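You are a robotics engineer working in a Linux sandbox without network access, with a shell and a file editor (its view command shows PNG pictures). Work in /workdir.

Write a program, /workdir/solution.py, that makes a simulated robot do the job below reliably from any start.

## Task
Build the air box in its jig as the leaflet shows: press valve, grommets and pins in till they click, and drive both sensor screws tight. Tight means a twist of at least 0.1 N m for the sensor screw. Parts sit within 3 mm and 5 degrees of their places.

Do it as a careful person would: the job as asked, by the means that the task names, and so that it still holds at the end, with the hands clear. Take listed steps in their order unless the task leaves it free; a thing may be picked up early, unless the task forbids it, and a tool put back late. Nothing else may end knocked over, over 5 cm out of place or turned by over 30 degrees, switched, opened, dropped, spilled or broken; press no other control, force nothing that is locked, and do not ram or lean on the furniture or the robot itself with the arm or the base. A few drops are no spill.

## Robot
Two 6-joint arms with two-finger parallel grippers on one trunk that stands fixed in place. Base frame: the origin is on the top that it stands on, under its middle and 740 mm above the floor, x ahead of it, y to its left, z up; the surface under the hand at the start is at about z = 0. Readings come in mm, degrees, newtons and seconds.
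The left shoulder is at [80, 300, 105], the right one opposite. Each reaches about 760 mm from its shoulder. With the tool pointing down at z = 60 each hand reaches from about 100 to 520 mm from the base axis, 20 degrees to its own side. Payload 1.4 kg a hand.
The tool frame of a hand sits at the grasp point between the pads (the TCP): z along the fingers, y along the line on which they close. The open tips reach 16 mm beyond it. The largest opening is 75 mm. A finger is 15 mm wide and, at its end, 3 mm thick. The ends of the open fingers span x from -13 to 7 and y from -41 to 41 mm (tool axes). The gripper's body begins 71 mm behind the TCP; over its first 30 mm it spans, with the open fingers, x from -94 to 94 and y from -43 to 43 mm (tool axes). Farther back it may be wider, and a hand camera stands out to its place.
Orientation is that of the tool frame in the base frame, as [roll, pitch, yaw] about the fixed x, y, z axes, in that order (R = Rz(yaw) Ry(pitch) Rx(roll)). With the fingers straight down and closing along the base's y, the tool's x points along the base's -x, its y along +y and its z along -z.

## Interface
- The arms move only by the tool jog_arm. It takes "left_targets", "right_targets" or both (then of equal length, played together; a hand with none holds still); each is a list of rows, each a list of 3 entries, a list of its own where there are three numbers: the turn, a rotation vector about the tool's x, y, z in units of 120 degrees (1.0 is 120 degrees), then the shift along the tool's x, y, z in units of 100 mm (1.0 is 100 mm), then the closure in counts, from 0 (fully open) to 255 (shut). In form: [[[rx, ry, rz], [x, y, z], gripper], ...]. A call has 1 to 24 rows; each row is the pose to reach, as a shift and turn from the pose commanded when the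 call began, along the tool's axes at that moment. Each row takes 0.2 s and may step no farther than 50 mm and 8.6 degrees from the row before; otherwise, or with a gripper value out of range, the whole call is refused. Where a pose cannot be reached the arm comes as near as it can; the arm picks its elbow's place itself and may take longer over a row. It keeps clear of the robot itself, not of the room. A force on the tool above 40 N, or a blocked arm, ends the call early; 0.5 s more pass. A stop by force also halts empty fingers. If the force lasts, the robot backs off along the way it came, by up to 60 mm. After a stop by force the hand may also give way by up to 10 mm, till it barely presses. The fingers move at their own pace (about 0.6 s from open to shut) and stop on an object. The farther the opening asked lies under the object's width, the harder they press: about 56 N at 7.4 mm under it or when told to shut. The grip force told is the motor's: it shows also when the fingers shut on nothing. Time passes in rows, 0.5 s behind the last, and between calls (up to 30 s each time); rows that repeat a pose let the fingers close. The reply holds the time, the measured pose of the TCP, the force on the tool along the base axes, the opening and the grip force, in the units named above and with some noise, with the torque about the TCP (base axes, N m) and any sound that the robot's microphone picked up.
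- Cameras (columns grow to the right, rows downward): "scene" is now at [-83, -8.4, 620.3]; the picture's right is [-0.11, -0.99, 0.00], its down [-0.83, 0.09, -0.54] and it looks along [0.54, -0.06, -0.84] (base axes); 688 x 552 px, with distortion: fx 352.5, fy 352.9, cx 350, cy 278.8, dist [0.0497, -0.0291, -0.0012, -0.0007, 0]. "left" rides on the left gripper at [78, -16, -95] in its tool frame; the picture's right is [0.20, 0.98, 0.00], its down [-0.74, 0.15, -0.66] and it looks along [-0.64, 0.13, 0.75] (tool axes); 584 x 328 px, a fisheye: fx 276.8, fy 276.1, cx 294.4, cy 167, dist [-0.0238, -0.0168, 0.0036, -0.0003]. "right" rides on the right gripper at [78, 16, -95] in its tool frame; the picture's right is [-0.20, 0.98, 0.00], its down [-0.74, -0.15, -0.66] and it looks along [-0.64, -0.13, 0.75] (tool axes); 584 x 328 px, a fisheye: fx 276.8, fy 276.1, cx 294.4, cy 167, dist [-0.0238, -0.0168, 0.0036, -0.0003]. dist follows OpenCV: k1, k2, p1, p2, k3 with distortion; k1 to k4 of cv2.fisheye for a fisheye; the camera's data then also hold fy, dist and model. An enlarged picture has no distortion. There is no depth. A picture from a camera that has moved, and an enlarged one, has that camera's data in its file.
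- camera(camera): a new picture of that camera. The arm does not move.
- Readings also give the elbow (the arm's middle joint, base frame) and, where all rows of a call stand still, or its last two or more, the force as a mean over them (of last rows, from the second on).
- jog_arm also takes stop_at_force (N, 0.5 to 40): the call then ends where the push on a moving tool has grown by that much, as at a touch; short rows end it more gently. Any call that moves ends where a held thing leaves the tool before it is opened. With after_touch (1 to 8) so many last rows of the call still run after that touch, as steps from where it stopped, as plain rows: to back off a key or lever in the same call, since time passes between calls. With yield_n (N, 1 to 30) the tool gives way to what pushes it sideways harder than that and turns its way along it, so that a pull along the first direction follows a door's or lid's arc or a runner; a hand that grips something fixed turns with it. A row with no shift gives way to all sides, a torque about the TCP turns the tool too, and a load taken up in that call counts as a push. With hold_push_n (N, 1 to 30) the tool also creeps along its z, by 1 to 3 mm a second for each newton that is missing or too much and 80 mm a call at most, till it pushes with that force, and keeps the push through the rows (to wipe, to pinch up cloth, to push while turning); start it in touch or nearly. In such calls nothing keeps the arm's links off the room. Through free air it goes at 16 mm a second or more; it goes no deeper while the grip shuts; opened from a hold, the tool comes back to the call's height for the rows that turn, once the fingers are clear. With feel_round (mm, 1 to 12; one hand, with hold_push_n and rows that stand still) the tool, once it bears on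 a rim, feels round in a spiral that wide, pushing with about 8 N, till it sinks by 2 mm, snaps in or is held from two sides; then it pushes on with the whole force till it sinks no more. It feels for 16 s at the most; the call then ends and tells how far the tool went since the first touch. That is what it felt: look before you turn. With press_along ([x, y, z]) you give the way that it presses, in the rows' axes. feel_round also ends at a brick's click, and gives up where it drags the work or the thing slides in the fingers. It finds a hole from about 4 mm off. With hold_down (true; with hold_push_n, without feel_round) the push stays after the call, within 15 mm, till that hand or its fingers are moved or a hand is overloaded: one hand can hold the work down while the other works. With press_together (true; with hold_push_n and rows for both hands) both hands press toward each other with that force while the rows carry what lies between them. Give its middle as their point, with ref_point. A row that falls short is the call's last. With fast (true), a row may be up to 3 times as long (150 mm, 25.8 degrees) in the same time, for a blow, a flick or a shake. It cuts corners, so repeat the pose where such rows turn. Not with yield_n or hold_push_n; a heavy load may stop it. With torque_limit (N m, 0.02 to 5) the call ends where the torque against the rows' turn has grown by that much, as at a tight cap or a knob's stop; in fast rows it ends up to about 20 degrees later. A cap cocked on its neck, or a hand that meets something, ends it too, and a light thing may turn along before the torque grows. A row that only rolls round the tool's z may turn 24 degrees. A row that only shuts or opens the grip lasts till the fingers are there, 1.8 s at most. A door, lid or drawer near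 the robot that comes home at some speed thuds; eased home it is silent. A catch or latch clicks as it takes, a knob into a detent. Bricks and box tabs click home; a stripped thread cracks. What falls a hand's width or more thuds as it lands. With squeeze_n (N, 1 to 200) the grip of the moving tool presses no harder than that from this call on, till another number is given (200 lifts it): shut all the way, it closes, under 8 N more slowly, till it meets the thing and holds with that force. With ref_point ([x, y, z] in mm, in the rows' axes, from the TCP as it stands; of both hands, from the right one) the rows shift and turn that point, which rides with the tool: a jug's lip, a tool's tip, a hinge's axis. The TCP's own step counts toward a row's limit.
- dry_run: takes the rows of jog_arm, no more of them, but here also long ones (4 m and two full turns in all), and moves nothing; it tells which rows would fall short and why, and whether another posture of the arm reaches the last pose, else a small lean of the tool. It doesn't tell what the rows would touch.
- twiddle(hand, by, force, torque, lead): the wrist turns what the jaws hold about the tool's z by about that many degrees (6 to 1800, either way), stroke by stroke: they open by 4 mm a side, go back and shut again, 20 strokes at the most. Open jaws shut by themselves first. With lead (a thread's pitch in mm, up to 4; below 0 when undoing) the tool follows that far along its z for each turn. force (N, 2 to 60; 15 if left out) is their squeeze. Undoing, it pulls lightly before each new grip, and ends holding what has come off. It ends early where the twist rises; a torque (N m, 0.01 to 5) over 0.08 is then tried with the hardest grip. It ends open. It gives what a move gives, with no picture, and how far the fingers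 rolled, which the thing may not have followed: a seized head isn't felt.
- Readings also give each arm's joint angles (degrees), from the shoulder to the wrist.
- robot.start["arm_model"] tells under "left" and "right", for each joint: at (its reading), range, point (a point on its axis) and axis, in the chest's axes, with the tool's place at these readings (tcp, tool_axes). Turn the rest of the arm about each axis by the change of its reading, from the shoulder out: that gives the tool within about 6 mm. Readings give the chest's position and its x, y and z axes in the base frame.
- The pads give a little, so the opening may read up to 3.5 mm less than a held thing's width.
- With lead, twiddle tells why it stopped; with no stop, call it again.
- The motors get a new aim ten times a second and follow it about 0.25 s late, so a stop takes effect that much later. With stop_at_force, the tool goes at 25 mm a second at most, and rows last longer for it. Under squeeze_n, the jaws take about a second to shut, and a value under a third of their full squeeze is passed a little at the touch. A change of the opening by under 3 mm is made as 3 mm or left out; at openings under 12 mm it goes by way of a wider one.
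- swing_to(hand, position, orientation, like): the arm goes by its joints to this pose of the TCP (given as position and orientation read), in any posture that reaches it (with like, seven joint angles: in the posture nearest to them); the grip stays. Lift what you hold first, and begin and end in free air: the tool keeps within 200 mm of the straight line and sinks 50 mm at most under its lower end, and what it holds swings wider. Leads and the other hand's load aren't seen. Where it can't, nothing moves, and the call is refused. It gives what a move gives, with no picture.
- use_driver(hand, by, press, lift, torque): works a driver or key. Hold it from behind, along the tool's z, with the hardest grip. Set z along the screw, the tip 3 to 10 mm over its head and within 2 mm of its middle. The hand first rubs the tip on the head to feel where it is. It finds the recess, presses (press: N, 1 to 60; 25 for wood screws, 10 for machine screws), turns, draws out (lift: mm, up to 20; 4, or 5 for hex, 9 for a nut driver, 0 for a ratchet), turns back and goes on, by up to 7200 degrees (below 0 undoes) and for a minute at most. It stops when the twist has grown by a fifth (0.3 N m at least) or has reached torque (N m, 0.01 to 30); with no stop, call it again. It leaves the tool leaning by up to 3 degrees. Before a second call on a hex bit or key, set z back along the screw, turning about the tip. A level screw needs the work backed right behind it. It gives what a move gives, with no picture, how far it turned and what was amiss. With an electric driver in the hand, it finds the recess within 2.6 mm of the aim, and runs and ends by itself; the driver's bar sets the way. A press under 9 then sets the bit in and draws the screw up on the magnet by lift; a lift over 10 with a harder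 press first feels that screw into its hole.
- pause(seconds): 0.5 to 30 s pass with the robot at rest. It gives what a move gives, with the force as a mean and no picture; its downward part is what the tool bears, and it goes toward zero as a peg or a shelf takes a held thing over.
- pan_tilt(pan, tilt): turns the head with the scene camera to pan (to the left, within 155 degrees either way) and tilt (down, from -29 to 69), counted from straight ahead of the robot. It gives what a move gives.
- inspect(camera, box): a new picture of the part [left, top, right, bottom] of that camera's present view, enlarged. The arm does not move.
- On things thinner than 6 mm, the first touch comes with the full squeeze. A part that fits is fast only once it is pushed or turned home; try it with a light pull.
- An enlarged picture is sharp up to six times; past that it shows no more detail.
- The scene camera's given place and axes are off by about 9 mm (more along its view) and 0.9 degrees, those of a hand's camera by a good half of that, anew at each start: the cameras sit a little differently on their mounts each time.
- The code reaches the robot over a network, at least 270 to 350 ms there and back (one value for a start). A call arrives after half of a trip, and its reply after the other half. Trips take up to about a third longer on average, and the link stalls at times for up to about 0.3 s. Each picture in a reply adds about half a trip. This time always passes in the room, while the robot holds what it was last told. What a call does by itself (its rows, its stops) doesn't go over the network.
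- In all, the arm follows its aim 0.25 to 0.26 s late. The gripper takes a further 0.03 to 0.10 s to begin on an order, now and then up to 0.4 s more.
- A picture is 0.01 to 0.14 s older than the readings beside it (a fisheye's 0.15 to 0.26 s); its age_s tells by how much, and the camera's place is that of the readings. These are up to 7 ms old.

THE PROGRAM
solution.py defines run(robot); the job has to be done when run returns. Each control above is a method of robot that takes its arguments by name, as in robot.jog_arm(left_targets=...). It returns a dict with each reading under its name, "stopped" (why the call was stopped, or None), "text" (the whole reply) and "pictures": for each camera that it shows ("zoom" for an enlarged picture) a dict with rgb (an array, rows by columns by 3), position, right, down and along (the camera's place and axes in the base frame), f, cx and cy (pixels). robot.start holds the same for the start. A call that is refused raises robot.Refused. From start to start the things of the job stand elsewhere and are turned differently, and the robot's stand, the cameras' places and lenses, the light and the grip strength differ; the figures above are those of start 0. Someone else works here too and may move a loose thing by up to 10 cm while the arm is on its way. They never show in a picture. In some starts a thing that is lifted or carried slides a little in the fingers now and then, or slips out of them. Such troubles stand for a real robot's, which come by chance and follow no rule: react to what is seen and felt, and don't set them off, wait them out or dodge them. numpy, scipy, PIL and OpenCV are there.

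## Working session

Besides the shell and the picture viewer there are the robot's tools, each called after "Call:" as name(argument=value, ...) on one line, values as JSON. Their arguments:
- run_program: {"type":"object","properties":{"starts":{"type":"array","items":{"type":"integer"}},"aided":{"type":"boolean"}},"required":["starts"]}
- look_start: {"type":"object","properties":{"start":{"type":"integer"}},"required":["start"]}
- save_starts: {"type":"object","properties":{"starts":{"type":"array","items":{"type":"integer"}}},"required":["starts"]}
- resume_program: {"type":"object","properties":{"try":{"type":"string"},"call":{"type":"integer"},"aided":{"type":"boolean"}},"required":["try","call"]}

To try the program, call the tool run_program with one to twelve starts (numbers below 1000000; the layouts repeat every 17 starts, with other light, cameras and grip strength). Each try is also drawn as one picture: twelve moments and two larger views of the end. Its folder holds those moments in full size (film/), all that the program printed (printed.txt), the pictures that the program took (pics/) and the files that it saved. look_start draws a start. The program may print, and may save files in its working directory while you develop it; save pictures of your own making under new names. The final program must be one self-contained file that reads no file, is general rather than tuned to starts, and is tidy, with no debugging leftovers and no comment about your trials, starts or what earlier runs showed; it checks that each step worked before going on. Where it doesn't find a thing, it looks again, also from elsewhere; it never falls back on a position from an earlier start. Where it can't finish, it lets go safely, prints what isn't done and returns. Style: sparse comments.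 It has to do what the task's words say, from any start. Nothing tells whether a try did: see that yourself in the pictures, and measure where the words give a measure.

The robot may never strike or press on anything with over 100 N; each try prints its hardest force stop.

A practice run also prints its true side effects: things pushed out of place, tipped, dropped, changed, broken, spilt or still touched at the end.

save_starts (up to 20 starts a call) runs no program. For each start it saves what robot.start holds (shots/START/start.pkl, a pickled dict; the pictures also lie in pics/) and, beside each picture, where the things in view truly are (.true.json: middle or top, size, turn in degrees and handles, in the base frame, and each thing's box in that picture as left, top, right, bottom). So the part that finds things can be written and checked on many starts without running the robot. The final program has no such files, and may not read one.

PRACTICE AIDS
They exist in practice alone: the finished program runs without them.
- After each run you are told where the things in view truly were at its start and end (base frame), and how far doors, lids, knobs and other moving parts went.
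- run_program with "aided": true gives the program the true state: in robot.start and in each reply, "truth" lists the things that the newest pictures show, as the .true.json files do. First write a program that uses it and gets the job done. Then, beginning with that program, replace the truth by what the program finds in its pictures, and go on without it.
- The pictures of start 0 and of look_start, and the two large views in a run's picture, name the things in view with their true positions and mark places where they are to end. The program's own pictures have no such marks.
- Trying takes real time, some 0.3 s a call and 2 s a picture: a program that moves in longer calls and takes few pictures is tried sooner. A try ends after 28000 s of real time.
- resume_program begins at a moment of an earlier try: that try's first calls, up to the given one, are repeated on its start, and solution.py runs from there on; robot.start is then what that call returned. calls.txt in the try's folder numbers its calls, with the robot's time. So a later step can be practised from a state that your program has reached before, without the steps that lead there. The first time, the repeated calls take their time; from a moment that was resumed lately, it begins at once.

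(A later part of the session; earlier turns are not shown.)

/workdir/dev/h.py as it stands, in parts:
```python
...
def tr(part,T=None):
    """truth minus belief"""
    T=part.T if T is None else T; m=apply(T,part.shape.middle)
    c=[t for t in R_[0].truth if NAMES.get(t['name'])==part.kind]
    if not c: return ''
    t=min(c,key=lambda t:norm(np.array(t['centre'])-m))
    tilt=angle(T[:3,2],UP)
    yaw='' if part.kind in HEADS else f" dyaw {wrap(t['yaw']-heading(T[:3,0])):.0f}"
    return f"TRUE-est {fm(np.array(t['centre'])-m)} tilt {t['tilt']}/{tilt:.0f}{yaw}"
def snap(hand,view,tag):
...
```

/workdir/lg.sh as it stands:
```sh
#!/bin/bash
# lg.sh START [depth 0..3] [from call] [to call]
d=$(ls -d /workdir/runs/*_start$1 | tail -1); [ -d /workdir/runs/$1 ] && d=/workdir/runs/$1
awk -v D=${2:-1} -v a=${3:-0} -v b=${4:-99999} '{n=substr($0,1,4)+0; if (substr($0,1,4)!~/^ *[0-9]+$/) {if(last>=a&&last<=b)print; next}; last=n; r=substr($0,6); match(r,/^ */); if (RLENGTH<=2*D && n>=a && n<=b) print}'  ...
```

Call:
run_program(starts=[136,138,139,143,146,137,140,141,142,148], aided=true)

```text
start 136: the program ran to its end; ended at 1368 s after 640 calls; force stops 0; side effects: none; picture: runs/034_start136/film.png
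truly, at the start (base frame, mm): compact housing middle [482.0, 195.0, 35.0], turned -90.0 degrees; panel filter middle [528.0, -109.0, 29.0], turned -89.0 degrees; compact cover middle [487.0, -422.0, 39.0], turned -98.0 degrees; plug-in sensor middle [190.0, -193.0, 24.0], turned -86.0 degrees; drain valve middle [319.0, -26.0, 21.0], turned -154.0 degrees; mount grommet middle [475.0, -13.0, 11.0], turned 75.0 degrees; mount grommet middle [89.0, 7.0, 11.0], turned -38.0 degrees; mount grommet middle [109.0, 159.0, 11.0], turned 82.0 degrees; locking pin middle [279.0, 29.0, 20.0], turned 41.0 degrees; locking pin middle [230.0, 165.0, 8.0], turned 93.0 degrees; locking pin middle [329.0, 382.0, 8.0], turned 110.0 degrees; locking pin middle [370.0, 110.0, 8.0], turned 27.0 degrees; sensor screw middle [460.0, -265.0, 4.0], turned 12.0 degrees; stubby screwdriver middle [296.0, -455.0, 66.0], turned -87.0 degrees; notebook middle [700.0, 400.0, 7.0], turned -81.0 degrees; leaflet middle [742.0, -65.0, 133.0], turned -93.0 degrees
truly, at the end (base frame, mm): compact housing middle [420.0, -89.0, 67.0], turned -88.0 degrees; panel filter middle [528.0, -109.0, 29.0], turned -89.0 degrees; compact cover middle [410.0, -89.0, 133.0], turned -88.0 degrees; plug-in sensor middle [190.0, -193.0, 24.0], turned -86.0 degrees; drain valve middle [160.0, -537.0, 9.0], turned 86.0 degrees; mount grommet middle [475.0, -13.0, 11.0], turned 75.0 degrees; mount grommet middle [89.0, 7.0, 11.0], turned -38.0 degrees; mount grommet middle [109.0, 159.0, 11.0], turned 82.0 degrees; locking pin middle [332.0, -32.0, 94.0], turned 179.0 degrees; locking pin middle [230.0, 165.0, 8.0], turned 93.0 degrees; locking pin middle [292.0, 420.0, 15.0], turned -27.0 degrees; locking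 pin middle [490.0, -26.0, 122.0], turned 149.0 degrees; sensor screw middle [173.0, -413.0, 4.0], turned -73.0 degrees; leaflet middle [742.0, -65.0, 133.0], turned -93.0 degrees
Setback: the pin does not go in
Setback: the pin does not go in
Setback: the pin is not where it was

start 138: the program ran to its end; ended at 715 s after 327 calls; force stops 0; side effects: ab housing is still touched; picture: runs/034_start138/film.png
truly, at the start (base frame, mm): compact housing middle [482.0, 95.0, 35.0], turned -90.0 degrees; panel filter middle [515.0, -200.0, 29.0], turned 173.0 degrees; compact cover middle [495.0, -563.0, 39.0], turned 176.0 degrees; plug-in sensor middle [255.0, -156.0, 36.0], turned 83.0 degrees; drain valve middle [351.0, -34.0, 9.0], turned -47.0 degrees; mount grommet middle [85.0, 87.0, 11.0], turned -66.0 degrees; mount grommet middle [85.0, -2.0, 11.0], turned 173.0 degrees; mount grommet middle [118.0, -54.0, 11.0], turned -170.0 degrees; locking pin middle [164.0, -137.0, 8.0], turned -137.0 degrees; locking pin middle [228.0, 25.0, 8.0], turned 67.0 degrees; locking pin middle [222.0, -58.0, 8.0], turned 67.0 degrees; locking pin middle [326.0, -192.0, 20.0], turned 152.0 degrees; sensor screw middle [380.0, -196.0, 16.0], turned -28.0 degrees; sensor screw middle [189.0, -327.0, 4.0], turned -174.0 degrees; stubby screwdriver middle [296.0, -555.0, 66.0], turned -87.0 degrees; notebook middle [700.0, 300.0, 7.0], turned -81.0 degrees
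truly, at the end (base frame, mm): compact housing middle [340.0, -197.0, 95.0], turned -89.0 degrees; panel filter middle [515.0, -200.0, 29.0], turned 173.0 degrees; compact cover middle [495.0, -563.0, 39.0], turned 176.0 degrees; drain valve middle [351.0, -34.0, 9.0], turned -47.0 degrees; mount grommet middle [85.0, 87.0, 11.0], turned -66.0 degrees; mount grommet middle [85.0, -2.0, 11.0], turned 173.0 degrees; mount grommet middle [118.0, -54.0, 11.0], turned -170.0 degrees; locking pin middle [164.0, -137.0, 8.0], turned -137.0 degrees; locking pin middle [228.0, 25.0, 8.0], turned 67.0 degrees; locking pin middle [222.0, -58.0, 8.0], turned 67.0 degrees; sensor screw middle [189.0, -327.0, 4.0], turned -174.0 degrees; stubby screwdriver middle [296.0, -555.0, 66.0], turned -87.0 degrees
Setback: the housing does not go in
Setback: no room for the hand at the housing
Setback: no room for the hand at the housing

start 139: the program ran to its end; ended at 823 s after 397 calls; force stops 0; side effects: ab housing is still touched; picture: runs/034_start139/film.png
truly, at the start (base frame, mm): compact housing middle [458.0, 609.0, 35.0], turned 89.0 degrees; panel filter middle [517.0, 338.0, 29.0], turned -2.0 degrees; compact cover middle [454.0, -1.0, 39.0], turned -94.0 degrees; plug-in sensor middle [179.0, 213.0, 24.0], turned 157.0 degrees; drain valve middle [381.0, 277.0, 21.0], turned -65.0 degrees; mount grommet middle [252.0, 752.0, 11.0], turned 124.0 degrees; mount grommet middle [189.0, 635.0, 11.0], turned 139.0 degrees; mount grommet middle [120.0, 442.0, 11.0], turned 22.0 degrees; locking pin middle [183.0, 724.0, 8.0], turned -14.0 degrees; locking pin middle [193.0, 687.0, 8.0], turned 35.0 degrees; locking pin middle [213.0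, 334.0, 8.0], turned -169.0 degrees; locking pin middle [295.0, 321.0, 20.0], turned -145.0 degrees; sensor screw middle [168.0, 50.0, 4.0], turned -116.0 degrees; sensor screw middle [204.0, 162.0, 4.0], turned 132.0 degrees; stubby screwdriver middle [296.0, -55.0, 66.0], turned -87.0 degrees; leaflet middle [737.0, 324.0, 133.0], turned -93.0 degrees
truly, at the end (base frame, mm): compact housing middle [205.0, -194.0, 40.0], turned -2.0 degrees; panel filter middle [517.0, 338.0, 29.0], turned -2.0 degrees; compact cover middle [454.0, -1.0, 39.0], turned -94.0 degrees; plug-in sensor middle [179.0, 213.0, 24.0], turned 157.0 degrees; drain valve middle [203.0, 69.0, 9.0], turned -80.0 degrees; mount grommet middle [252.0, 752.0, 11.0], turned 124.0 degrees; mount grommet middle [189.0, 635.0, 11.0], turned 139.0 degrees; mount grommet middle [120.0, 442.0, 11.0], turned 22.0 degrees; locking pin middle [183.0, 724.0, 8.0], turned -14.0 degrees; locking pin middle [193.0, 687.0, 8.0], turned 35.0 degrees; locking pin middle [141.0, 608.0, 8.0], turned 91.0 degrees; locking pin middle [173.0, 519.0, 8.0], turned 45.0 degrees; sensor screw middle [168.0, 50.0, 4.0], turned -116.0 degrees; sensor screw middle [204.0, 162.0, 4.0], turned 132.0 degrees
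Setback: the housing does not go in
Setback: the housing is not where it was
Setback: no housing is to be seen

start 143: the program ran to its end; ended at 989 s after 461 calls; force stops 0; side effects: none; picture: runs/034_start143/film.png
truly, at the start (base frame, mm): compact housing middle [452.0, 248.0, 35.0], turned 94.0 degrees; panel filter middle [518.0, -160.0, 29.0], turned -89.0 degrees; compact cover middle [505.0, -455.0, 39.0], turned -91.0 degrees; plug-in sensor middle [133.0, -25.0, 11.0], turned 81.0 degrees; drain valve middle [577.0, 119.0, 9.0], turned -88.0 degrees; mount grommet middle [150.0, 75.0, 11.0], turned 132.0 degrees; mount grommet middle [156.0, 219.0, 11.0], turned 159.0 degrees; mount grommet middle [185.0, -10.0, 11.0], turned -174.0 degrees; locking pin middle [298.0, -42.0, 20.0], turned -52.0 degrees; locking pin middle [225.0, 132.0, 8.0], turned -90.0 degrees; locking pin middle [319.0, -114.0, 20.0], turned 167.0 degrees; locking pin middle [517.0, 19.0, 8.0], turned 87.0 degrees; sensor screw middle [304.0, -151.0, 16.0], turned -30.0 degrees; sensor screw middle [174.0, -195.0, 4.0], turned -154.0 degrees; stubby screwdriver middle [296.0, -455.0, 66.0], turned -87.0 degrees; notebook middle [700.0, 400.0, 7.0], turned -81.0 degrees
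truly, at the end (base frame, mm): compact housing middle [336.0, -101.0, 47.0], turned -90.0 degrees; panel filter middle [518.0, -160.0, 29.0], turned -89.0 degrees; compact cover middle [335.0, -101.0, 115.0], turned -90.0 degrees; plug-in sensor middle [187.0, -92.0, 24.0], turned 0.0 degrees; drain valve middle [577.0, 119.0, 9.0], turned -88.0 degrees; mount grommet middle [150.0, 75.0, 11.0], turned 132.0 degrees; mount grommet middle [156.0, 219.0, 11.0], turned 159.0 degrees; mount grommet middle [185.0, -10.0, 11.0], turned -174.0 degrees; locking pin middle [254.0, -41.0, 88.0], turned -158.0 degrees; locking pin middle [122.0, 145.0, 8.0], turned -90.0 degrees; locking pin middle [414.0, -41.0, 87.0], turned 128.0 degrees; locking pin middle [254.0, -161.0, 87.0], turned 172.0 degrees; sensor screw middle [148.0, 28.0, 4.0], turned -41.0 degrees; sensor screw middle [174.0, -195.0, 4.0], turned -154.0 degrees; stubby screwdriver middle [296.0, -455.0, 66.0], turned -87.0 degrees
Setback: the pin is not where it was
Setback: the arm would meet the robot
Setback: the arm would meet the robot

start 146: the program ran to its end; ended at 1536 s after 717 calls; force stops 0; side effects: none; picture: runs/034_start146/film.png
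truly, at the start (base frame, mm): compact housing middle [464.0, 220.0, 35.0], turned -92.0 degrees; panel filter middle [527.0, -58.0, 29.0], turned -180.0 degrees; compact cover middle [506.0, -460.0, 39.0], turned -165.0 degrees; plug-in sensor middle [299.0, -159.0, 36.0], turned 6.0 degrees; drain valve middle [288.0, -91.0, 21.0], turned 94.0 degrees; mount grommet middle [321.0, 409.0, 11.0], turned 59.0 degrees; mount grommet middle [379.0, -2.0, 23.0], turned -74.0 degrees; mount grommet middle [226.0, 58.0, 11.0], turned 172.0 degrees; locking pin middle [223.0, 344.0, 8.0], turned -147.0 degrees; locking pin middle [222.0, 220.0, 8.0], turned -18.0 degrees; locking pin middle [200.0, 257.0, 8.0], turned 96.0 degrees; locking pin middle [274.0, 334.0, 8.0], turned -16.0 degrees; sensor screw middle [111.0, -7.0, 4.0], turned 100.0 degrees; sensor screw middle [431.0, -288.0, 4.0], turned 133.0 degrees; stubby screwdriver middle [296.0, -455.0, 66.0], turned -87.0 degrees; notebook middle [700.0, 400.0, 7.0], turned -81.0 degrees
truly, at the end (base frame, mm): compact housing middle [343.0, -109.0, 61.0], turned -102.0 degrees; panel filter middle [527.0, -58.0, 29.0], turned -180.0 degrees; compact cover middle [331.0, -103.0, 127.0], turned -102.0 degrees; plug-in sensor middle [153.0, -621.0, 24.0], turned -135.0 degrees; drain valve middle [179.0, -505.0, 9.0], turned 19.0 degrees; mount grommet middle [321.0, 409.0, 11.0], turned 59.0 degrees; mount grommet middle [178.0, -42.0, 11.0], turned -57.0 degrees; mount grommet middle [226.0, 58.0, 11.0], turned 172.0 degrees; locking pin middle [223.0, 344.0, 8.0], turned -147.0 degrees; locking pin middle [222.0, 220.0, 8.0], turned -18.0 degrees; locking pin middle [270.0, -32.0, 83.0], turned 108.0 degrees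; locking pin middle [274.0, 334.0, 8.0], turned -16.0 degrees; sensor screw middle [111.0, -7.0, 4.0], turned 100.0 degrees; stubby screwdriver middle [296.0, -455.0, 66.0], turned -87.0 degrees
Setback: the pin is not where it was
Setback: the pin is not where it was
Setback: the pin is not where it was

start 137: the program ran to its end; ended at 759 s after 358 calls; force stops 0; side effects: none; picture: runs/034_start137/film.png
truly, at the start (base frame, mm): compact housing middle [482.0, 195.0, 35.0], turned -90.0 degrees; panel filter middle [514.0, -132.0, 29.0], turned 68.0 degrees; compact cover middle [454.0, -428.0, 39.0], turned 79.0 degrees; plug-in sensor middle [330.0, -126.0, 36.0], turned -165.0 degrees; drain valve middle [276.0, 373.0, 9.0], turned 174.0 degrees; mount grommet middle [359.0, 419.0, 11.0], turned 132.0 degrees; mount grommet middle [210.0, -49.0, 11.0], turned 166.0 degrees; mount grommet middle [160.0, 245.0, 11.0], turned 89.0 degrees; locking pin middle [216.0, 281.0, 8.0], turned -131.0 degrees; locking pin middle [181.0, 125.0, 8.0], turned -150.0 degrees; locking pin middle [391.0, 365.0, 8.0], turned -14.0 degrees; locking pin middle [266.0, -12.0, 20.0], turned 132.0 degrees; sensor screw middle [301.0, -262.0, 4.0], turned -98.0 degrees; sensor screw middle [208.0, -161.0, 4.0], turned 46.0 degrees; stubby screwdriver middle [296.0, -455.0, 66.0], turned -87.0 degrees; notebook middle [700.0, 400.0, 7.0], turned -81.0 degrees
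truly, at the end (base frame, mm): compact housing middle [336.0, -101.0, 47.0], turned -90.0 degrees; panel filter middle [514.0, -132.0, 29.0], turned 68.0 degrees; compact cover middle [333.0, -102.0, 115.0], turned -90.0 degrees; plug-in sensor middle [327.0, -74.0, 140.0], turned -88.0 degrees; drain valve middle [276.0, 373.0, 9.0], turned 174.0 degrees; mount grommet middle [359.0, 419.0, 11.0], turned 132.0 degrees; mount grommet middle [210.0, -49.0, 11.0], turned 166.0 degrees; mount grommet middle [160.0, 245.0, 11.0], turned 89.0 degrees; locking pin middle [216.0, 281.0, 8.0], turned -131.0 degrees; locking pin middle [181.0, 125.0, 8.0], turned -150.0 degrees; locking pin middle [391.0, 365.0, 8.0], turned -14.0 degrees; locking pin middle [147.0, -536.0, 8.0], turned 0.0 degrees; sensor screw middle [301.0, -262.0, 4.0], turned -98.0 degrees; sensor screw middle [331.0, -50.0, 143.0], turned 110.0 degrees
Setback: the arm would meet the robot
Setback: the screw is not where it was
Setback: the screw is not where it was

start 140: the program ran to its end; ended at 2034 s after 1078 calls; force stops 0; side effects: none; picture: runs/034_start140/film.png
truly, at the start (base frame, mm): compact housing middle [482.0, -5.0, 35.0], turned -90.0 degrees; panel filter middle [521.0, -332.0, 29.0], turned 114.0 degrees; compact cover middle [526.0, -672.0, 39.0], turned 87.0 degrees; plug-in sensor middle [189.0, -457.0, 24.0], turned 150.0 degrees; drain valve middle [361.0, -138.0, 9.0], turned 144.0 degrees; mount grommet middle [323.0, -297.0, 23.0], turned 156.0 degrees; mount grommet middle [374.0, -37.0, 13.0], turned -148.0 degrees; mount grommet middle [105.0, -1.0, 11.0], turned 124.0 degrees; locking pin middle [369.0, -89.0, 8.0], turned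 -47.0 degrees; locking pin middle [224.0, -86.0, 8.0], turned 56.0 degrees; locking pin middle [212.0, -145.0, 8.0], turned -23.0 degrees; locking pin middle [268.0, 132.0, 8.0], turned -146.0 degrees; sensor screw middle [323.0, -415.0, 16.0], turned -72.0 degrees; sensor screw middle [200.0, -395.0, 4.0], turned 164.0 degrees; notebook middle [700.0, 200.0, 7.0], turned -81.0 degrees; leaflet middle [739.0, -237.0, 133.0], turned -92.0 degrees
truly, at the end (base frame, mm): compact housing middle [337.0, -299.0, 47.0], turned -90.0 degrees; panel filter middle [543.0, -398.0, 29.0], turned 114.0 degrees; compact cover middle [336.0, -299.0, 115.0], turned -90.0 degrees; plug-in sensor middle [330.0, -269.0, 140.0], turned -88.0 degrees; drain valve middle [361.0, -138.0, 9.0], turned 144.0 degrees; mount grommet middle [152.0, -599.0, 11.0], turned 110.0 degrees; mount grommet middle [374.0, -37.0, 13.0], turned -148.0 degrees; mount grommet middle [105.0, -1.0, 11.0], turned 124.0 degrees; locking pin middle [369.0, -89.0, 8.0], turned -47.0 degrees; locking pin middle [224.0, -86.0, 8.0], turned 56.0 degrees; locking pin middle [212.0, -145.0, 8.0], turned -23.0 degrees; locking pin middle [268.0, 132.0, 8.0], turned -146.0 degrees; sensor screw middle [336.0, -246.0, 145.0], turned -118.0 degrees; sensor screw middle [330.0, -292.0, 146.0], turned 94.0 degrees
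Setback: the screw is not where it was
Setback: the screw is not where it was
Setback: no way to move the screw
Setback: no way to move the screw

start 141: the program ran to its end; ended at 2147 s after 950 calls; force stops 3, the hardest at 40 N; side effects: none; picture: runs/034_start141/film.png
truly, at the start (base frame, mm): compact housing middle [480.0, 544.0, 35.0], turned -90.0 degrees; panel filter middle [541.0, 113.0, 29.0], turned 108.0 degrees; compact cover middle [527.0, -119.0, 39.0], turned -172.0 degrees; plug-in sensor middle [169.0, 89.0, 24.0], turned 133.0 degrees; drain valve middle [375.0, 191.0, 21.0], turned -66.0 degrees; mount grommet middle [340.0, 253.0, 23.0], turned 173.0 degrees; mount grommet middle [80.0, 608.0, 11.0], turned 133.0 degrees; mount grommet middle [211.0, 220.0, 11.0], turned 60.0 degrees; locking pin middle [176.0, 565.0, 8.0], turned 136.0 degrees; locking pin middle [307.0, 680.0, 8.0], turned -158.0 degrees; locking pin middle [284.0, 237.0, 20.0], turned -11.0 degrees; sensor screw middle [372.0, 142.0, 16.0], turned -169.0 degrees; sensor screw middle [390.0, 6.0, 4.0], turned -75.0 degrees; stubby screwdriver middle [296.0, -155.0, 66.0], turned -87.0 degrees; boxed filter middle [730.0, -350.0, 65.0], turned -102.0 degrees; leaflet middle [755.0, 194.0, 133.0], turned -89.0 degrees
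truly, at the end (base frame, mm): compact housing middle [337.0, 199.0, 47.0], turned -90.0 degrees; panel filter middle [529.0, 146.0, 29.0], turned 98.0 degrees; compact cover middle [337.0, 198.0, 115.0], turned -90.0 degrees; plug-in sensor middle [330.0, 227.0, 140.0], turned -92.0 degrees; drain valve middle [192.0, 500.0, 9.0], turned -65.0 degrees; mount grommet middle [174.0, -19.0, 14.0], turned -179.0 degrees; mount grommet middle [211.0, 220.0, 11.0], turned 60.0 degrees; locking pin middle [180.0, 363.0, 8.0], turned -36.0 degrees; locking pin middle [176.0, 565.0, 8.0], turned 136.0 degrees; locking pin middle [307.0, 680.0, 8.0], turned -158.0 degrees; locking pin middle [153.0, 519.0, 8.0], turned -45.0 degrees; sensor screw middle [337.0, 251.0, 141.0], turned -101.0 degrees; sensor screw middle [337.0, 203.0, 145.0], turned -166.0 degrees
Setback: the grommet is not where it was
Setback: the housing is not where it was
Setback: stopped in row 14 (left hand): the force on the tool passed its limit at 40 N (the readings are from after the stop); the commanded pose is now the measured one
Setback: stopped in row 14 (left hand): the force on the tool passed its limit at 40 N (the readings are from after the stop); the commanded pose is now the measured one
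Setback: stopped in row 1 (left hand): the force on the tool passed its limit at 40 N (the readings are from after the stop); the commanded pose is now the measured one

start 142: the program ran to its end; ended at 1070 s after 486 calls; force stops 0; side effects: none; picture: runs/034_start142/film.png
truly, at the start (base frame, mm): compact housing middle [477.0, 511.0, 35.0], turned -92.0 degrees; panel filter middle [524.0, 181.0, 29.0], turned -92.0 degrees; compact cover middle [494.0, -76.0, 39.0], turned -86.0 degrees; plug-in sensor middle [183.0, 84.0, 24.0], turned -63.0 degrees; drain valve middle [177.0, 172.0, 9.0], turned 107.0 degrees; mount grommet middle [384.0, 696.0, 11.0], turned -136.0 degrees; mount grommet middle [274.0, 373.0, 11.0], turned -168.0 degrees; mount grommet middle [100.0, 486.0, 11.0], turned 79.0 degrees; locking pin middle [192.0, 306.0, 8.0], turned -5.0 degrees; locking pin middle [266.0, 197.0, 20.0], turned -14.0 degrees; locking pin middle [208.0, 354.0, 8.0], turned -107.0 degrees; sensor screw middle [371.0, -37.0, 4.0], turned 15.0 degrees; sensor screw middle [309.0, 124.0, 16.0], turned -56.0 degrees; stubby screwdriver middle [296.0, -155.0, 66.0], turned -87.0 degrees; leaflet middle [706.0, 214.0, 133.0], turned -90.0 degrees; boxed filter middle [730.0, -350.0, 65.0], turned -102.0 degrees
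truly, at the end (base frame, mm): compact housing middle [337.0, 199.0, 47.0], turned -90.0 degrees; panel filter middle [524.0, 181.0, 29.0], turned -92.0 degrees; compact cover middle [336.0, 198.0, 115.0], turned -90.0 degrees; plug-in sensor middle [329.0, 227.0, 140.0], turned -92.0 degrees; drain valve middle [177.0, 172.0, 9.0], turned 107.0 degrees; mount grommet middle [384.0, 696.0, 11.0], turned -136.0 degrees; mount grommet middle [274.0, 373.0, 11.0], turned -168.0 degrees; mount grommet middle [100.0, 486.0, 11.0], turned 79.0 degrees; locking pin middle [192.0, 306.0, 8.0], turned -5.0 degrees; locking pin middle [184.0, 551.0, 8.0], turned 46.0 degrees; locking pin middle [208.0, 354.0, 8.0], turned -107.0 degrees; locking pin middle [167.0, 409.0, 8.0], turned 77.0 degrees; sensor screw middle [336.0, 203.0, 145.0], turned 164.0 degrees; sensor screw middle [336.0, 251.0, 141.0], turned -77.0 degrees
Setback: stopped in row 23 (left hand): the held thing left the tool; the commanded pose is now the measured one
Setback: stopped in row 22 (left hand): the held thing left the tool; the commanded pose is now the measured one
Setback: stopped in row 18 (left hand): the held thing left the tool; the commanded pose is now the measured one

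start 148: the program ran to its end; ended at 1917 s after 886 calls; force stops 4, the hardest at 40 N; side effects: none; picture: runs/034_start148/film.png
truly, at the start (base frame, mm): compact housing middle [447.0, 120.0, 35.0], turned -91.0 degrees; panel filter middle [518.0, -220.0, 29.0], turned -6.0 degrees; compact cover middle [502.0, -550.0, 39.0], turned -84.0 degrees; plug-in sensor middle [140.0, -458.0, 24.0], turned 85.0 degrees; drain valve middle [320.0, -144.0, 21.0], turned 31.0 degrees; mount grommet middle [216.0, 173.0, 11.0], turned -100.0 degrees; mount grommet middle [183.0, -136.0, 11.0], turned -141.0 degrees; mount grommet middle [608.0, -64.0, 11.0], turned -78.0 degrees; locking pin middle [197.0, 240.0, 8.0], turned 179.0 degrees; locking pin middle [304.0, -96.0, 20.0], turned -98.0 degrees; locking pin middle [464.0, -75.0, 8.0], turned 127.0 degrees; locking pin middle [172.0, 93.0, 8.0], turned 41.0 degrees; sensor screw middle [353.0, -206.0, 16.0], turned 153.0 degrees; sensor screw middle [220.0, -354.0, 4.0], turned 37.0 degrees; stubby screwdriver middle [296.0, -555.0, 66.0], turned -87.0 degrees; notebook middle [700.0, 300.0, 7.0], turned -81.0 degrees
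truly, at the end (base frame, mm): compact housing middle [337.0, -201.0, 47.0], turned -90.0 degrees; panel filter middle [524.0, -221.0, 29.0], turned -6.0 degrees; compact cover middle [337.0, -202.0, 115.0], turned -90.0 degrees; plug-in sensor middle [330.0, -173.0, 140.0], turned -91.0 degrees; drain valve middle [175.0, -539.0, 9.0], turned 0.0 degrees; mount grommet middle [216.0, 173.0, 11.0], turned -100.0 degrees; mount grommet middle [183.0, -136.0, 11.0], turned -141.0 degrees; mount grommet middle [608.0, -64.0, 11.0], turned -78.0 degrees; locking pin middle [197.0, 240.0, 8.0], turned 179.0 degrees; locking pin middle [122.0, -534.0, 8.0], turned 45.0 degrees; locking pin middle [464.0, -75.0, 8.0], turned 127.0 degrees; locking pin middle [172.0, 93.0, 8.0], turned 41.0 degrees
Setback: stopped in row 4 (right hand): the force on the tool passed its limit at 40 N (the readings are from after the stop); the commanded pose is now the measured one
Setback: stopped in row 2 (right hand): the force on the tool passed its limit at 40 N (the readings are from after the stop); the commanded pose is now the measured one
Setback: the screw does not get tight
Setback: stopped in row 2 (right hand): the force on the tool passed its limit at 40 N (the readings are from after the stop); the commanded pose is now the measured one
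```

```bash
cd /workdir; grep -h "STEP 7\|GAVE" runs/034_*/log.txt | cut -c1-80; for s in 136 138; do echo == $s; ./lg.sh $s 2 | awk '/pick (left|right) housing/{p=1} /STEP 7/{p=0} p' | cut -c1-135 | sed 's/TRUE-est/T/' | head -42; done
```

```text
 177 STEP 7 fit the cover robot 364s real 486s cpu 82s mem 311
 639 GAVE UP fit the pin
 149 STEP 7 fit the cover robot 334s real 447s cpu 82s mem 302
 353 GAVE UP fit the screw
 326 GAVE UP fit the housing
 396 GAVE UP fit the housing
 166 STEP 7 fit the cover robot 324s real 451s cpu 75s mem 290
1077 GAVE UP fit the screw
 354 STEP 7 fit the cover robot 698s real 723s cpu 139s mem 357
 945 GAVE UP tighten a screw
 204 STEP 7 fit the cover robot 386s real 468s cpu 75s mem 303
 482 GAVE UP tighten a screw
 180 STEP 7 fit the cover robot 368s real 450s cpu 70s mem 294
 460 GAVE UP fit the pin
 174 STEP 7 fit the cover robot 396s real 473s cpu 84s mem 334
 716 GAVE UP fit the pin
 195 STEP 7 fit the cover robot 387s real 479s cpu 72s mem 296
 880 GAVE UP tighten a screw
== 136
 143   pick left housing k 3 at [482.8 194.4 34.5] tilt 0
 146     see housing  [-0.6 -0.3 -0.4 0.1 -0.2 0.1] sup 0.80 T [-0.1 1.0 0.9] tilt 0/0 dyaw -0
 146     way_in lean 15 aside 0.00 spare 16.00
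 151     shut 3.60
 153     grip [0.2 -0.3 0.1 0.3 0.0 -0.1] sup 0.78 w 3.60 T [-1.1 1.3 0.5] tilt 3/2 dyaw -0
 153   insert housing tilt 0
 157     grip [0.1 -0.2 0.4 0.2 0.0 -0.1] sup 0.78 w 3.60 T [-1.5 -0.4 0.4] tilt 2/1 dyaw -0
 159     grip [0.0 -0.0 0.1 0.0 -0.0 -0.0] sup 0.80 w 3.60 T [-0.4 0.2 0.6] tilt 1/1 dyaw -0
 159   feel_way 1 ray [0.1 -0.8 -0.6] lean 15
 164     tap [-0.0 -0.5 15.3] [0.2 -0.1 -0.1]  T [-0.7 -0.0 0.6] tilt 0/0 dyaw 0
 165     stir [2.9 -3.5 13.1] [-1.1 -0.5 0.6]  T [-0.3 0.1 0.8] tilt 1/1 dyaw 0
 166     stir [3.1 -10.3 17.6] [-1.8 -1.1 -0.9]  T [-1.3 -0.4 0.3] tilt 2/2 dyaw -0
 166    felt [3.3 -10.4 18.0] P 0.00 err [0.7 -0.9 -1.6]
 170     tap [0.2 0.0 13.4] [0.2 -0.1 0.1]  T [-1.1 1.3 -0.3] tilt 0/0 dyaw -0
 171     stir [1.8 -0.9 7.1] [-0.4 -0.2 -0.3]  T [-0.7 -0.1 0.1] tilt 0/0 dyaw 0
 172     stir [1.6 -0.3 -1.6] [0.2 -0.1 0.2]  T [-0.5 0.6 0.7] tilt 0/0 dyaw -0
 172    felt [0.9 0.7 0.6] P 1.00 err [0.3 -0.6 -1.3]
 172   feel_way -> True False
 177     gauge housing True [1.3 0.1 -1.0 0.1 0.1 0.1] sup 0.83 T [-1.2 1.0 0.7] tilt 0/0 dyaw -0
== 138
 135   pick right housing k 11 at [481.4 95.8 34.5] tilt 0
 139     see housing  [0.6 0.1 -1.1 -0.1 -0.2 -0.3] sup 0.78 T [0.2 -1.0 1.6] tilt 0/0 dyaw 0
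 139     way_in lean 30 aside 0.00 spare 16.00
 146     shut 3.60
 148     grip [0.0 0.0 0.0 0.0 0.0 0.0] sup 0.50 w 3.60 T [-0.7 -1.7 1.0] tilt 2/2 dyaw -0
 148   insert housing tilt 0
 152     grip [0.0 0.0 0.0 0.0 0.0 0.0] sup 0.43 w 3.60 T [-0.5 -2.4 -0.6] tilt 2/1 dyaw 0
 154     grip [0.0 0.0 0.0 0.0 0.0 0.0] sup 0.45 w 3.60 T [-0.8 -1.1 -0.3] tilt 1/1 dyaw 0
 154   feel_way 1 ray [0.1 0.9 -0.4] lean 31
 159     tap [-0.0 1.3 13.2] [0.3 0.6 0.2]  T [1.7 0.8 1.9] tilt 1/1 dyaw 1
 160     stir [2.0 1.0 13.3] [0.0 -1.1 0.0]  T [1.7 0.9 0.7] tilt 1/1 dyaw 1
 160    felt [2.0 0.9 13.9] P 0.00 err [0.0 -0.5 0.8]
 166     tap [0.6 -0.2 13.3] [0.2 0.1 -0.0]  T [2.5 -0.1 2.6] tilt 1/0 dyaw 1
 167     stir [2.5 0.5 14.0] [0.3 -1.2 -0.2]  T [1.5 0.2 0.9] tilt 1/1 dyaw 1
 167    felt [2.3 0.8 13.7] P 0.00 err [-0.1 -1.3 1.6]
 173     tap [1.5 0.6 14.1] [0.0 0.2 -0.3]  T [2.7 0.1 2.6] tilt 1/0 dyaw 1
 174     stir [13.8 2.3 15.6] [0.6 -3.0 0.3]  T [1.4 -0.2 0.1] tilt 2/3 dyaw 1
 174    felt [13.5 3.4 14.6] P 0.00 err [-0.0 -1.2 1.6]
 180     tap [0.8 1.3 13.9] [0.2 -0.4 0.1]  T [2.8 0.4 1.7] tilt 1/0 dyaw 1
 181     stir [0.8 1.4 12.5] [0.1 -0.2 -0.1]  T [2.7 0.4 3.2] tilt 2/0 dyaw 1
 181    felt [0.5 2.5 11.5] P 0.00 err [-0.0 -0.5 1.7]
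 186     tap [2.5 0.5 14.6] [0.1 -0.4 0.1]  T [2.4 -0.3 2.0] tilt 1/0 dyaw 1
 187     stir [2.2 0.1 12.9] [0.1 -0.2 -0.1]  T [2.6 0.3 2.7] tilt 2/0 dyaw 1
 187    felt [1.6 -0.4 12.0] P 0.00 err [-0.8 -2.1 2.4]
 193     tap [0.5 0.4 16.7] [-0.0 -0.5 0.0]  T [1.8 -0.5 1.0] tilt 1/0 dyaw 1
 194     stir [0.3 0.7 15.9] [0.2 -0.3 0.1]  T [1.8 -0.7 1.8] tilt 1/0 dyaw 1
 194    felt [2.4 4.6 13.8] P 0.00 err [0.4 -0.5 2.2]
 199     tap [3.1 1.7 15.7] [0.1 -0.3 0.3]  T [1.9 -0.5 1.5] tilt 1/0 dyaw 1
 200     stir [2.4 2.4 13.9] [0.0 -0.2 0.4]  T [2.6 -0.3 2.3] tilt 1/0 dyaw 1
 200    felt [1.6 2.1 12.4] P 0.00 err [0.4 -0.0 2.5]
 203     tap [2.2 0.7 15.3] [0.1 -0.3 0.2]  T [2.7 -0.4 2.3] tilt 1/0 dyaw 1
 204     stir [2.1 0.7 14.6] [0.0 -0.2 0.2]  T [2.8 -0.3 2.0] tilt 1/0 dyaw 1
 204    felt [1.4 0.2 12.7] P 0.00 err [0.2 -0.3 2.7]
 204   feel_way -> False False
 206     grip [0.0 0.0 0.0 0.0 0.0 0.0] sup 0.35 w 3.60 T [-0.8 -0.9 0.2] tilt 1/0 dyaw 1
 208     grip [0.0 0.0 0.0 0.0 0.0 0.0] sup 0.35 w 3.60 T [-0.3 -0.6 -0.2] tilt 0/1 dyaw 1
 208   feel_way 1.40 ray [0.1 0.9 -0.4] lean 31
 211     tap [1.1 0.8 12.6] [0.0 0.5 0.1]  T [2.6 0.2 2.4] tilt 1/1 dyaw 1
 212     stir [2.8 4.4 13.1] [0.5 -1.4 0.6]  T [2.1 -0.2 0.9] tilt 1/1 dyaw 0
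 212    felt [2.9 4.4 13.7] P 0.00 err [-0.4 -0.6 1.2]
 218     tap [0.9 0.9 14.2] [0.3 -0.5 -0.1]  T [2.8 -0.7 2.4] tilt 1/1 dyaw 0
 219     stir [-0.3 2.3 12.1] [-0.0 -0.3 0.4]  T [2.8 -1.3 3.5] tilt 2/0 dyaw 1
```

```bash
cd /workdir; for d in runs/034_*; do echo -n "${d: -3}: "; awk '/ insert /{printf " | %s ", $3} / tap /{printf "t"} / press /{printf "P"} /push_down/{printf "D"} /feel_way ->/{printf "(%s%s)", substr($4,1,1), substr($5,1,1)} /feel_way 1 ray/{printf "%s ", substr($7,1,4)} /!!/{printf " !"}' $d/log.txt; echo; done; ./lg.sh 139 2 | awk '/pick (left|right) housing/{p=1} p' | grep -v "felt\|found" | cut -c1-135 | sed 's/TRUE-est/T/' | head -40
```

```text
136:  | housing -0.6 tt(TF) | cover -0.6 ttt(TF) | pin -1.0 ttP(TT) | pin -1.0 tttttttt(FF)tttttttt(FF)tttttttt(FF) ! | pin 0.0] tP(TT) | pin -0.3 tP(FF)tttttttt(FF)tttttttt(FF) ! !
137:  | housing -0.6 t(TF) | cover -0.6 t(TF) | sensor -0.3 tPtP(TF) ! | screw -1.0 tt(TF)DP ! !
138:  | housing -0.4 tttttttt(FF)tttttttt(FF)tttttttt(FF) ! ! !
139:  | housing -0.6 tttttttt(FF)tttttttt(FF)tttttttt(FF) ! ! !
140:  | housing -0.6 ttt(TF) | cover -0.5 tttttttt(FF)tttttttt(FF)ttttt(TF) | sensor -0.7 tP(TF) ! | screw 0.0] t(TF)DP | screw -1.0 tttttttt(FF)tttttttt(FF)ttt(TF) | screw -1.0 ttttt(TF) | screw -0.9 tt(TF) | screw -0.3 tttt(TF) ! ! !
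141:  ! ! | housing -0.8 t(TF) | cover -0.2 tttttttt(FF)tttttttt(FF)tttt(TF) | sensor -0.7 tP(TF) | screw -1.0 tt(TF) | screw -0.9 tt(TF) ! ! !
142:  | housing -0.8 t(TF) | cover -0.3 t(TF) | sensor -0.7 tP(TF) | screw -1.0 tt(TF) | screw 0.4] t(TF) ! ! !
143:  | housing -0.4 t(TF) | cover -0.5 tt(TF) | pin -1.0 ttP(TT) | pin 0.0] tP(TT) | pin 0.0] tP(TT) ! ! !
146:  | housing -0.6 t(TF) | cover -0.5 tttttttt(FF)tttttttt(FF)tttttttt(TF) | pin -1.0 ttPtP(TT) | pin -0.6 tttPttttt(FF)ttP(TF)DP ! !DPDPDP !
148:  | housing -0.4 ttt(TF) ! | cover -0.3 t(TF) | sensor -0.7 tP(TF) | screw -0.1 ttt(TF) | screw 0.2] t(TF) ! ! !
 140   pick left housing k 45 at [458.3 609.6 34.3] tilt 0
 143     see housing  [-0.2 0.0 -0.2 -0.0 0.1 0.1] sup 0.70 T [-0.1 -0.7 0.9] tilt 0/0 dyaw -0
 143     way_in lean 15 aside 0.00 spare 16.00
 148     shut 3.50
 150     grip [0.0 0.0 0.0 0.0 0.0 0.0] sup 0.36 w 3.50 T [-0.0 -1.8 -0.4] tilt 2/2 dyaw 1
 150   insert housing tilt 0
 154     grip [0.0 0.0 0.0 0.0 0.0 0.0] sup 0.28 w 3.50 T [1.2 1.2 -0.2] tilt 2/1 dyaw 0
 156     grip [0.0 0.0 0.0 0.0 0.0 0.0] sup 0.28 w 3.50 T [-0.4 2.4 -0.3] tilt 1/0 dyaw 0
 156   feel_way 1 ray [0.1 -0.8 -0.6] lean 14
 162     tap [1.0 0.3 15.3] [0.1 -0.2 0.0]  T [-0.8 2.7 -1.3] tilt 1/0 dyaw -0
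 163     stir [4.6 -0.3 14.3] [-0.1 -0.9 -0.1]  T [-0.9 2.3 -0.4] tilt 2/1 dyaw 0
 169     tap [2.1 0.5 15.6] [-0.1 -0.7 -0.1]  T [-0.3 3.0 -0.8] tilt 2/1 dyaw 0
 170     stir [3.5 -0.0 15.0] [-0.1 -0.7 0.4]  T [-0.7 2.5 -0.2] tilt 2/1 dyaw -0
 176     tap [1.0 0.1 16.2] [-0.1 -0.3 0.2]  T [-0.2 2.4 -1.2] tilt 1/0 dyaw -0
 177     stir [4.4 0.7 14.6] [0.0 -1.0 0.0]  T [-1.2 1.9 -0.6] tilt 2/1 dyaw 0
 181     tap [-0.5 -0.2 16.6] [-0.2 -0.1 0.2]  T [-0.9 2.9 -1.4] tilt 1/0 dyaw -0
 182     stir [4.8 0.5 15.0] [0.1 -1.1 0.0]  T [-0.5 2.4 -0.8] tilt 2/1 dyaw -0
 188     tap [-0.6 0.5 16.5] [0.0 -0.2 0.0]  T [-0.7 2.4 -1.1] tilt 1/0 dyaw -0
 189     stir [4.5 0.3 15.0] [-0.0 -1.1 -0.1]  T [-0.2 2.6 -0.7] tilt 2/1 dyaw 0
 195     tap [0.8 0.1 16.3] [-0.0 -0.5 0.4]  T [-0.8 2.8 -0.9] tilt 1/0 dyaw -0
 196     stir [4.8 0.4 15.2] [0.0 -1.2 -0.1]  T [-0.4 2.5 -0.9] tilt 2/1 dyaw 0
 198     tap [0.6 0.3 16.4] [-0.0 -0.5 0.0]  T [-0.6 2.6 -1.0] tilt 1/0 dyaw -0
 199     stir [4.7 0.0 15.3] [0.0 -1.2 -0.0]  T [-0.3 2.9 -0.9] tilt 2/1 dyaw 0
 205     tap [0.8 -0.0 16.3] [0.0 -0.3 0.3]  T [0.1 2.9 -0.9] tilt 1/0 dyaw -0
 206     stir [4.7 0.2 15.1] [-0.0 -1.1 -0.2]  T [-0.3 2.7 -0.7] tilt 2/1 dyaw 0
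 206   feel_way -> False False
 208     grip [0.0 0.0 0.0 0.0 0.0 0.0] sup 0.25 w 3.50 T [0.2 3.3 -1.3] tilt 1/0 dyaw 0
 210     grip [0.0 0.0 0.0 0.0 0.0 0.0] sup 0.26 w 3.50 T [0.6 1.7 -0.6] tilt 1/0 dyaw -0
 210   feel_way 1.40 ray [0.1 -0.8 -0.6] lean 14
 216     tap [-1.1 0.3 14.8] [0.0 -0.1 0.2]  T [0.3 2.8 -0.9] tilt 1/0 dyaw -0
 217     stir [3.7 0.0 13.5] [-0.2 -1.0 -0.2]  T [-0.9 1.9 -0.5] tilt 2/1 dyaw 0
 223     tap [-0.7 -0.0 16.4] [-0.1 0.0 -0.5]  T [-0.7 2.2 0.2] tilt 1/0 dyaw 1
 224     stir [3.2 0.9 14.5] [0.2 -1.3 0.3]  T [0.2 2.5 0.1] tilt 2/1 dyaw -0
 227     tap [0.2 0.0 16.3] [-0.1 -0.5 -0.1]  T [0.2 2.4 -0.3] tilt 2/0 dyaw 0
 228     stir [4.0 0.6 15.2] [0.2 -1.1 0.3]  T [-0.3 2.1 -0.2] tilt 2/1 dyaw -0
 232     tap [-0.0 0.5 16.9] [0.1 -0.1 -0.1]  T [0.2 2.1 -0.8] tilt 1/0 dyaw 0
 233     stir [4.6 1.3 15.4] [0.2 -1.1 -0.1]  T [-0.8 2.5 -0.3] tilt 2/1 dyaw 0
 238     tap [0.3 -0.2 16.7] [-0.1 -0.3 0.1]  T [-0.0 2.8 -0.6] tilt 1/0 dyaw -0
 239     stir [4.5 0.1 15.4] [-0.1 -1.0 -0.3]  T [-0.8 2.5 -0.3] tilt 2/1 dyaw 0
 245     tap [0.6 0.0 16.6] [0.0 -0.3 0.1]  T [-0.3 2.6 -0.5] tilt 1/0 dyaw -0
```

```bash
cd /workdir; f(){ ./lg.sh $1 2 | awk "/insert $2/{n++} n==$3" | grep -v "found\|plan" | cut -c1-125 | sed 's/TRUE-est/T/; s/ tilt / /' | head -$4; }; f 140 cover 1 17; f 146 cover 1 14; f 141 cover 1 11; f 142 cover 1 10; echo; f 136 pin 2 22;
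```

```text
 200   insert cover 0
 204     grip [0.0 0.0 0.0 0.0 0.0 0.0] sup 0.37 w 35.90 T [0.4 1.4 -1.7] 0/1 dyaw 1
 206     grip [0.0 0.0 0.0 0.0 0.0 0.0] sup 0.35 w 35.90 T [-0.2 1.7 -1.7] 1/0 dyaw 0
 206   feel_way 1 ray [0.1 0.8 -0.5] lean 22
 212     tap [-1.0 -0.9 2.5] [-0.1 0.6 0.2]  T [1.7 2.0 -1.5] 1/1 dyaw 0
 213     stir [-0.9 -0.9 1.6] [-0.2 -0.2 -0.3]  T [1.2 1.0 -1.6] 0/0 dyaw 1
 213    felt [-0.9 -0.9 2.3] P 0.78 err [0.1 0.2 -0.3]
 219     tap [-0.2 -0.7 3.0] [0.1 0.7 -0.1]  T [1.1 1.6 -1.9] 1/1 dyaw 0
 220     stir [-0.4 -1.9 1.2] [-0.4 -0.4 0.1]  T [1.1 1.5 -2.0] 0/1 dyaw 0
 220    felt [-0.7 -2.6 2.7] P 0.62 err [0.1 0.1 0.1]
 223     tap [-0.4 -0.3 3.6] [-0.1 0.4 0.0]  T [1.6 1.9 -1.0] 0/0 dyaw 0
 224     stir [-0.6 0.2 0.8] [-0.0 -0.5 0.4]  T [1.5 1.5 -1.3] 1/1 dyaw -0
 225     stir [-2.1 -0.4 -0.8] [-0.2 0.0 -0.1]  T [1.6 1.9 -0.7] 0/0 dyaw 0
 225    felt [-2.5 -1.9 1.4] P 0.55 err [0.2 -0.4 1.0]
 227     tap [-0.6 0.3 3.2] [0.1 0.6 -0.1]  T [1.1 2.5 -1.7] 1/1 dyaw 0
 228     stir [-0.4 -0.4 0.7] [-0.4 -0.5 0.3]  T [1.8 1.9 -1.2] 1/1 dyaw 1
 229     stir [-0.9 -0.1 -0.4] [-0.0 -0.1 -0.3]  T [2.0 1.9 -1.1] 0/0 dyaw 1
 191   insert cover 0
 195     grip [0.0 0.0 0.0 0.0 0.0 0.0] sup 0.23 w 35.80 T [-1.5 0.9 -0.6] 1/1 dyaw 1
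 197     grip [0.0 0.0 0.0 0.0 0.0 0.0] sup 0.23 w 35.80 T [-1.1 -2.4 -1.4] 1/1 dyaw 0
 197   feel_way 1 ray [0.1 0.9 -0.5] lean 23
 203     tap [-0.0 -0.8 5.8] [-0.1 0.5 -0.1]  T [0.2 -1.7 -1.3] 0/0 dyaw 0
 204     stir [8.9 0.3 5.4] [0.6 -2.4 -0.3]  T [0.3 -2.3 -0.9] 3/2 dyaw 0
 204    felt [8.9 0.5 5.8] P 0.00 err [-0.1 -0.5 0.7]
 210     tap [-0.3 -0.9 6.5] [0.2 0.2 0.1]  T [0.6 -1.8 -1.4] 0/0 dyaw -0
 211     stir [-0.5 -0.8 4.5] [0.5 -0.9 -0.3]  T [0.6 -1.8 -0.4] 1/1 dyaw 0
 211    felt [-0.4 -0.2 4.4] P 0.14 err [-0.2 -1.4 1.2]
 217     tap [-0.9 -1.0 6.1] [0.1 0.1 0.0]  T [0.1 -2.1 -1.1] 0/0 dyaw 0
 218     stir [-1.7 -1.5 4.0] [0.4 -0.6 -0.5]  T [0.4 -2.3 -1.1] 1/1 dyaw 1
 219     stir [-3.2 -0.9 3.0] [0.5 -0.0 -0.3]  T [-0.5 -2.9 -1.0] 0/0 dyaw 0
 219    felt [-3.0 1.0 2.0] P 0.13 err [-0.2 -1.8 1.7]
 366   insert cover 0
 370     grip [-0.5 0.1 0.4 -0.2 -0.6 -0.0] sup 0.84 w 43.50 T [-0.4 0.3 -0.3] 1/1 dyaw -0
 372     grip [-0.1 0.0 0.1 0.1 -0.1 0.0] sup 0.84 w 43.50 T [0.1 1.5 -0.3] 1/1 dyaw 1
 372   feel_way 1 ray [1.0 0.1 -0.2] lean 45
 378     tap [-0.3 0.2 2.4] [0.6 0.9 -0.2]  T [0.2 0.4 0.0] 1/1 dyaw -0
 379     stir [1.3 0.0 3.6] [-0.6 -1.1 0.9]  T [0.1 -0.3 -0.2] 1/1 dyaw -0
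 379    felt [1.3 0.0 4.3] P 0.19 err [-0.9 -0.5 0.7]
 383     tap [0.4 -0.3 1.6] [0.6 0.6 0.1]  T [0.3 -0.0 -0.4] 1/1 dyaw 0
 384     stir [0.4 -0.1 0.7] [-0.1 -0.1 -0.3]  T [-0.2 -0.8 -0.5] 0/0 dyaw -0
 384    felt [-0.0 -0.2 1.6] P 0.80 err [-0.4 -0.2 0.1]
 390     tap [1.6 -1.4 4.4] [0.5 0.1 -0.1]  T [0.3 0.1 0.6] 0/1 dyaw -0
 217   insert cover 0
 221     grip [0.0 0.0 0.0 0.0 0.0 0.0] sup 0.67 w 36.00 T [-0.6 -0.7 0.2] 1/1 dyaw 0
 223     grip [0.0 0.0 0.0 0.0 0.0 0.0] sup 0.68 w 36.00 T [0.1 -0.8 0.4] 1/1 dyaw 0
 223   feel_way 1 ray [0.1 -1.0 -0.3] lean 37
 226     tap [0.3 -0.4 1.6] [-0.0 0.7 -0.1]  T [0.7 -1.2 -0.2] 1/1 dyaw 0
 227     stir [-0.4 0.4 0.8] [0.1 -0.1 0.4]  T [-0.1 -1.0 -0.4] 0/0 dyaw 1
 227    felt [-0.4 0.3 1.4] P 0.93 err [0.1 -0.1 -0.1]
 227   feel_way -> True False
 232     gauge cover True [0.5 -0.8 -0.3 0.0 0.0 0.6] sup 0.78 T [-1.1 0.0 0.6] 0/0 dyaw 1
 232 STEP 12 fit the sensor robot 446s real 521s cpu 80s mem 303

 284   insert pin 0
 288     grip [2.8 -0.1 -0.7 -0.1 9.7 -0.1] sup 0.85 w 14.40 T [-0.5 2.3 -4.0] 3/10
 290     grip [0.2 -0.0 -0.3 -0.0 -0.6 -0.0] sup 0.86 w 14.40 T [-0.9 3.6 -3.5] 11/2
 290   feel_way 1 ray [-0.1 -0.0 -1.0] lean 40
 294     tap [0.8 -0.6 19.1] [-0.2 1.2 1.6]  T [-0.1 3.4 -2.7] 10/1
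 294    felt [-4.3 -0.6 19.7] P 0.00 err [-0.1 -0.1 -3.1]
 296     tap [0.1 -0.5 16.2] [0.0 0.7 0.7]  T [0.5 4.3 -2.9] 10/1
 297     stir [0.2 -1.9 14.6] [-0.7 -0.2 -0.2]  T [0.7 3.5 -2.3] 10/1
 297    felt [0.3 -1.8 18.3] P 0.00 err [-0.1 -0.5 -2.8]
 299     tap [-0.2 -0.4 16.7] [0.2 1.2 0.8]  T [0.7 3.8 -3.1] 11/1
 300     stir [0.3 -0.1 15.6] [-0.2 -0.8 0.0]  T [0.7 3.4 -2.0] 11/1
 300    felt [0.4 0.4 19.0] P 0.00 err [0.3 -0.5 -2.9]
 302     tap [-0.1 -0.2 16.4] [0.2 0.9 0.8]  T [0.1 3.5 -2.9] 11/1
 303     stir [-0.0 -0.2 15.6] [-0.2 -0.7 -0.1]  T [0.4 3.4 -2.1] 11/1
 303    felt [-0.3 0.4 19.0] P 0.00 err [-0.1 -0.4 -2.9]
 306     tap [-0.1 -0.7 16.6] [0.2 1.2 0.9]  T [0.0 4.6 -3.1] 11/1
 307     stir [-0.2 0.1 15.7] [-0.1 -0.9 -0.3]  T [0.7 3.7 -2.2] 11/1
 307    felt [-1.5 1.2 19.2] P 0.00 err [-1.1 -0.0 -3.0]
 310     tap [0.6 -0.4 16.3] [0.6 1.8 2.2]  T [-0.2 3.7 -3.0] 11/2
 311     stir [0.2 -1.1 15.0] [-1.4 0.4 -0.3]  T [0.6 3.8 -1.7] 9/2
 311    felt [2.2 -1.3 18.7] P 0.00 err [-0.4 -0.4 -2.9]
 317     tap [0.0 -0.0 16.5] [0.6 1.5 2.0]  T [-0.2 3.4 -3.2] 12/2
```

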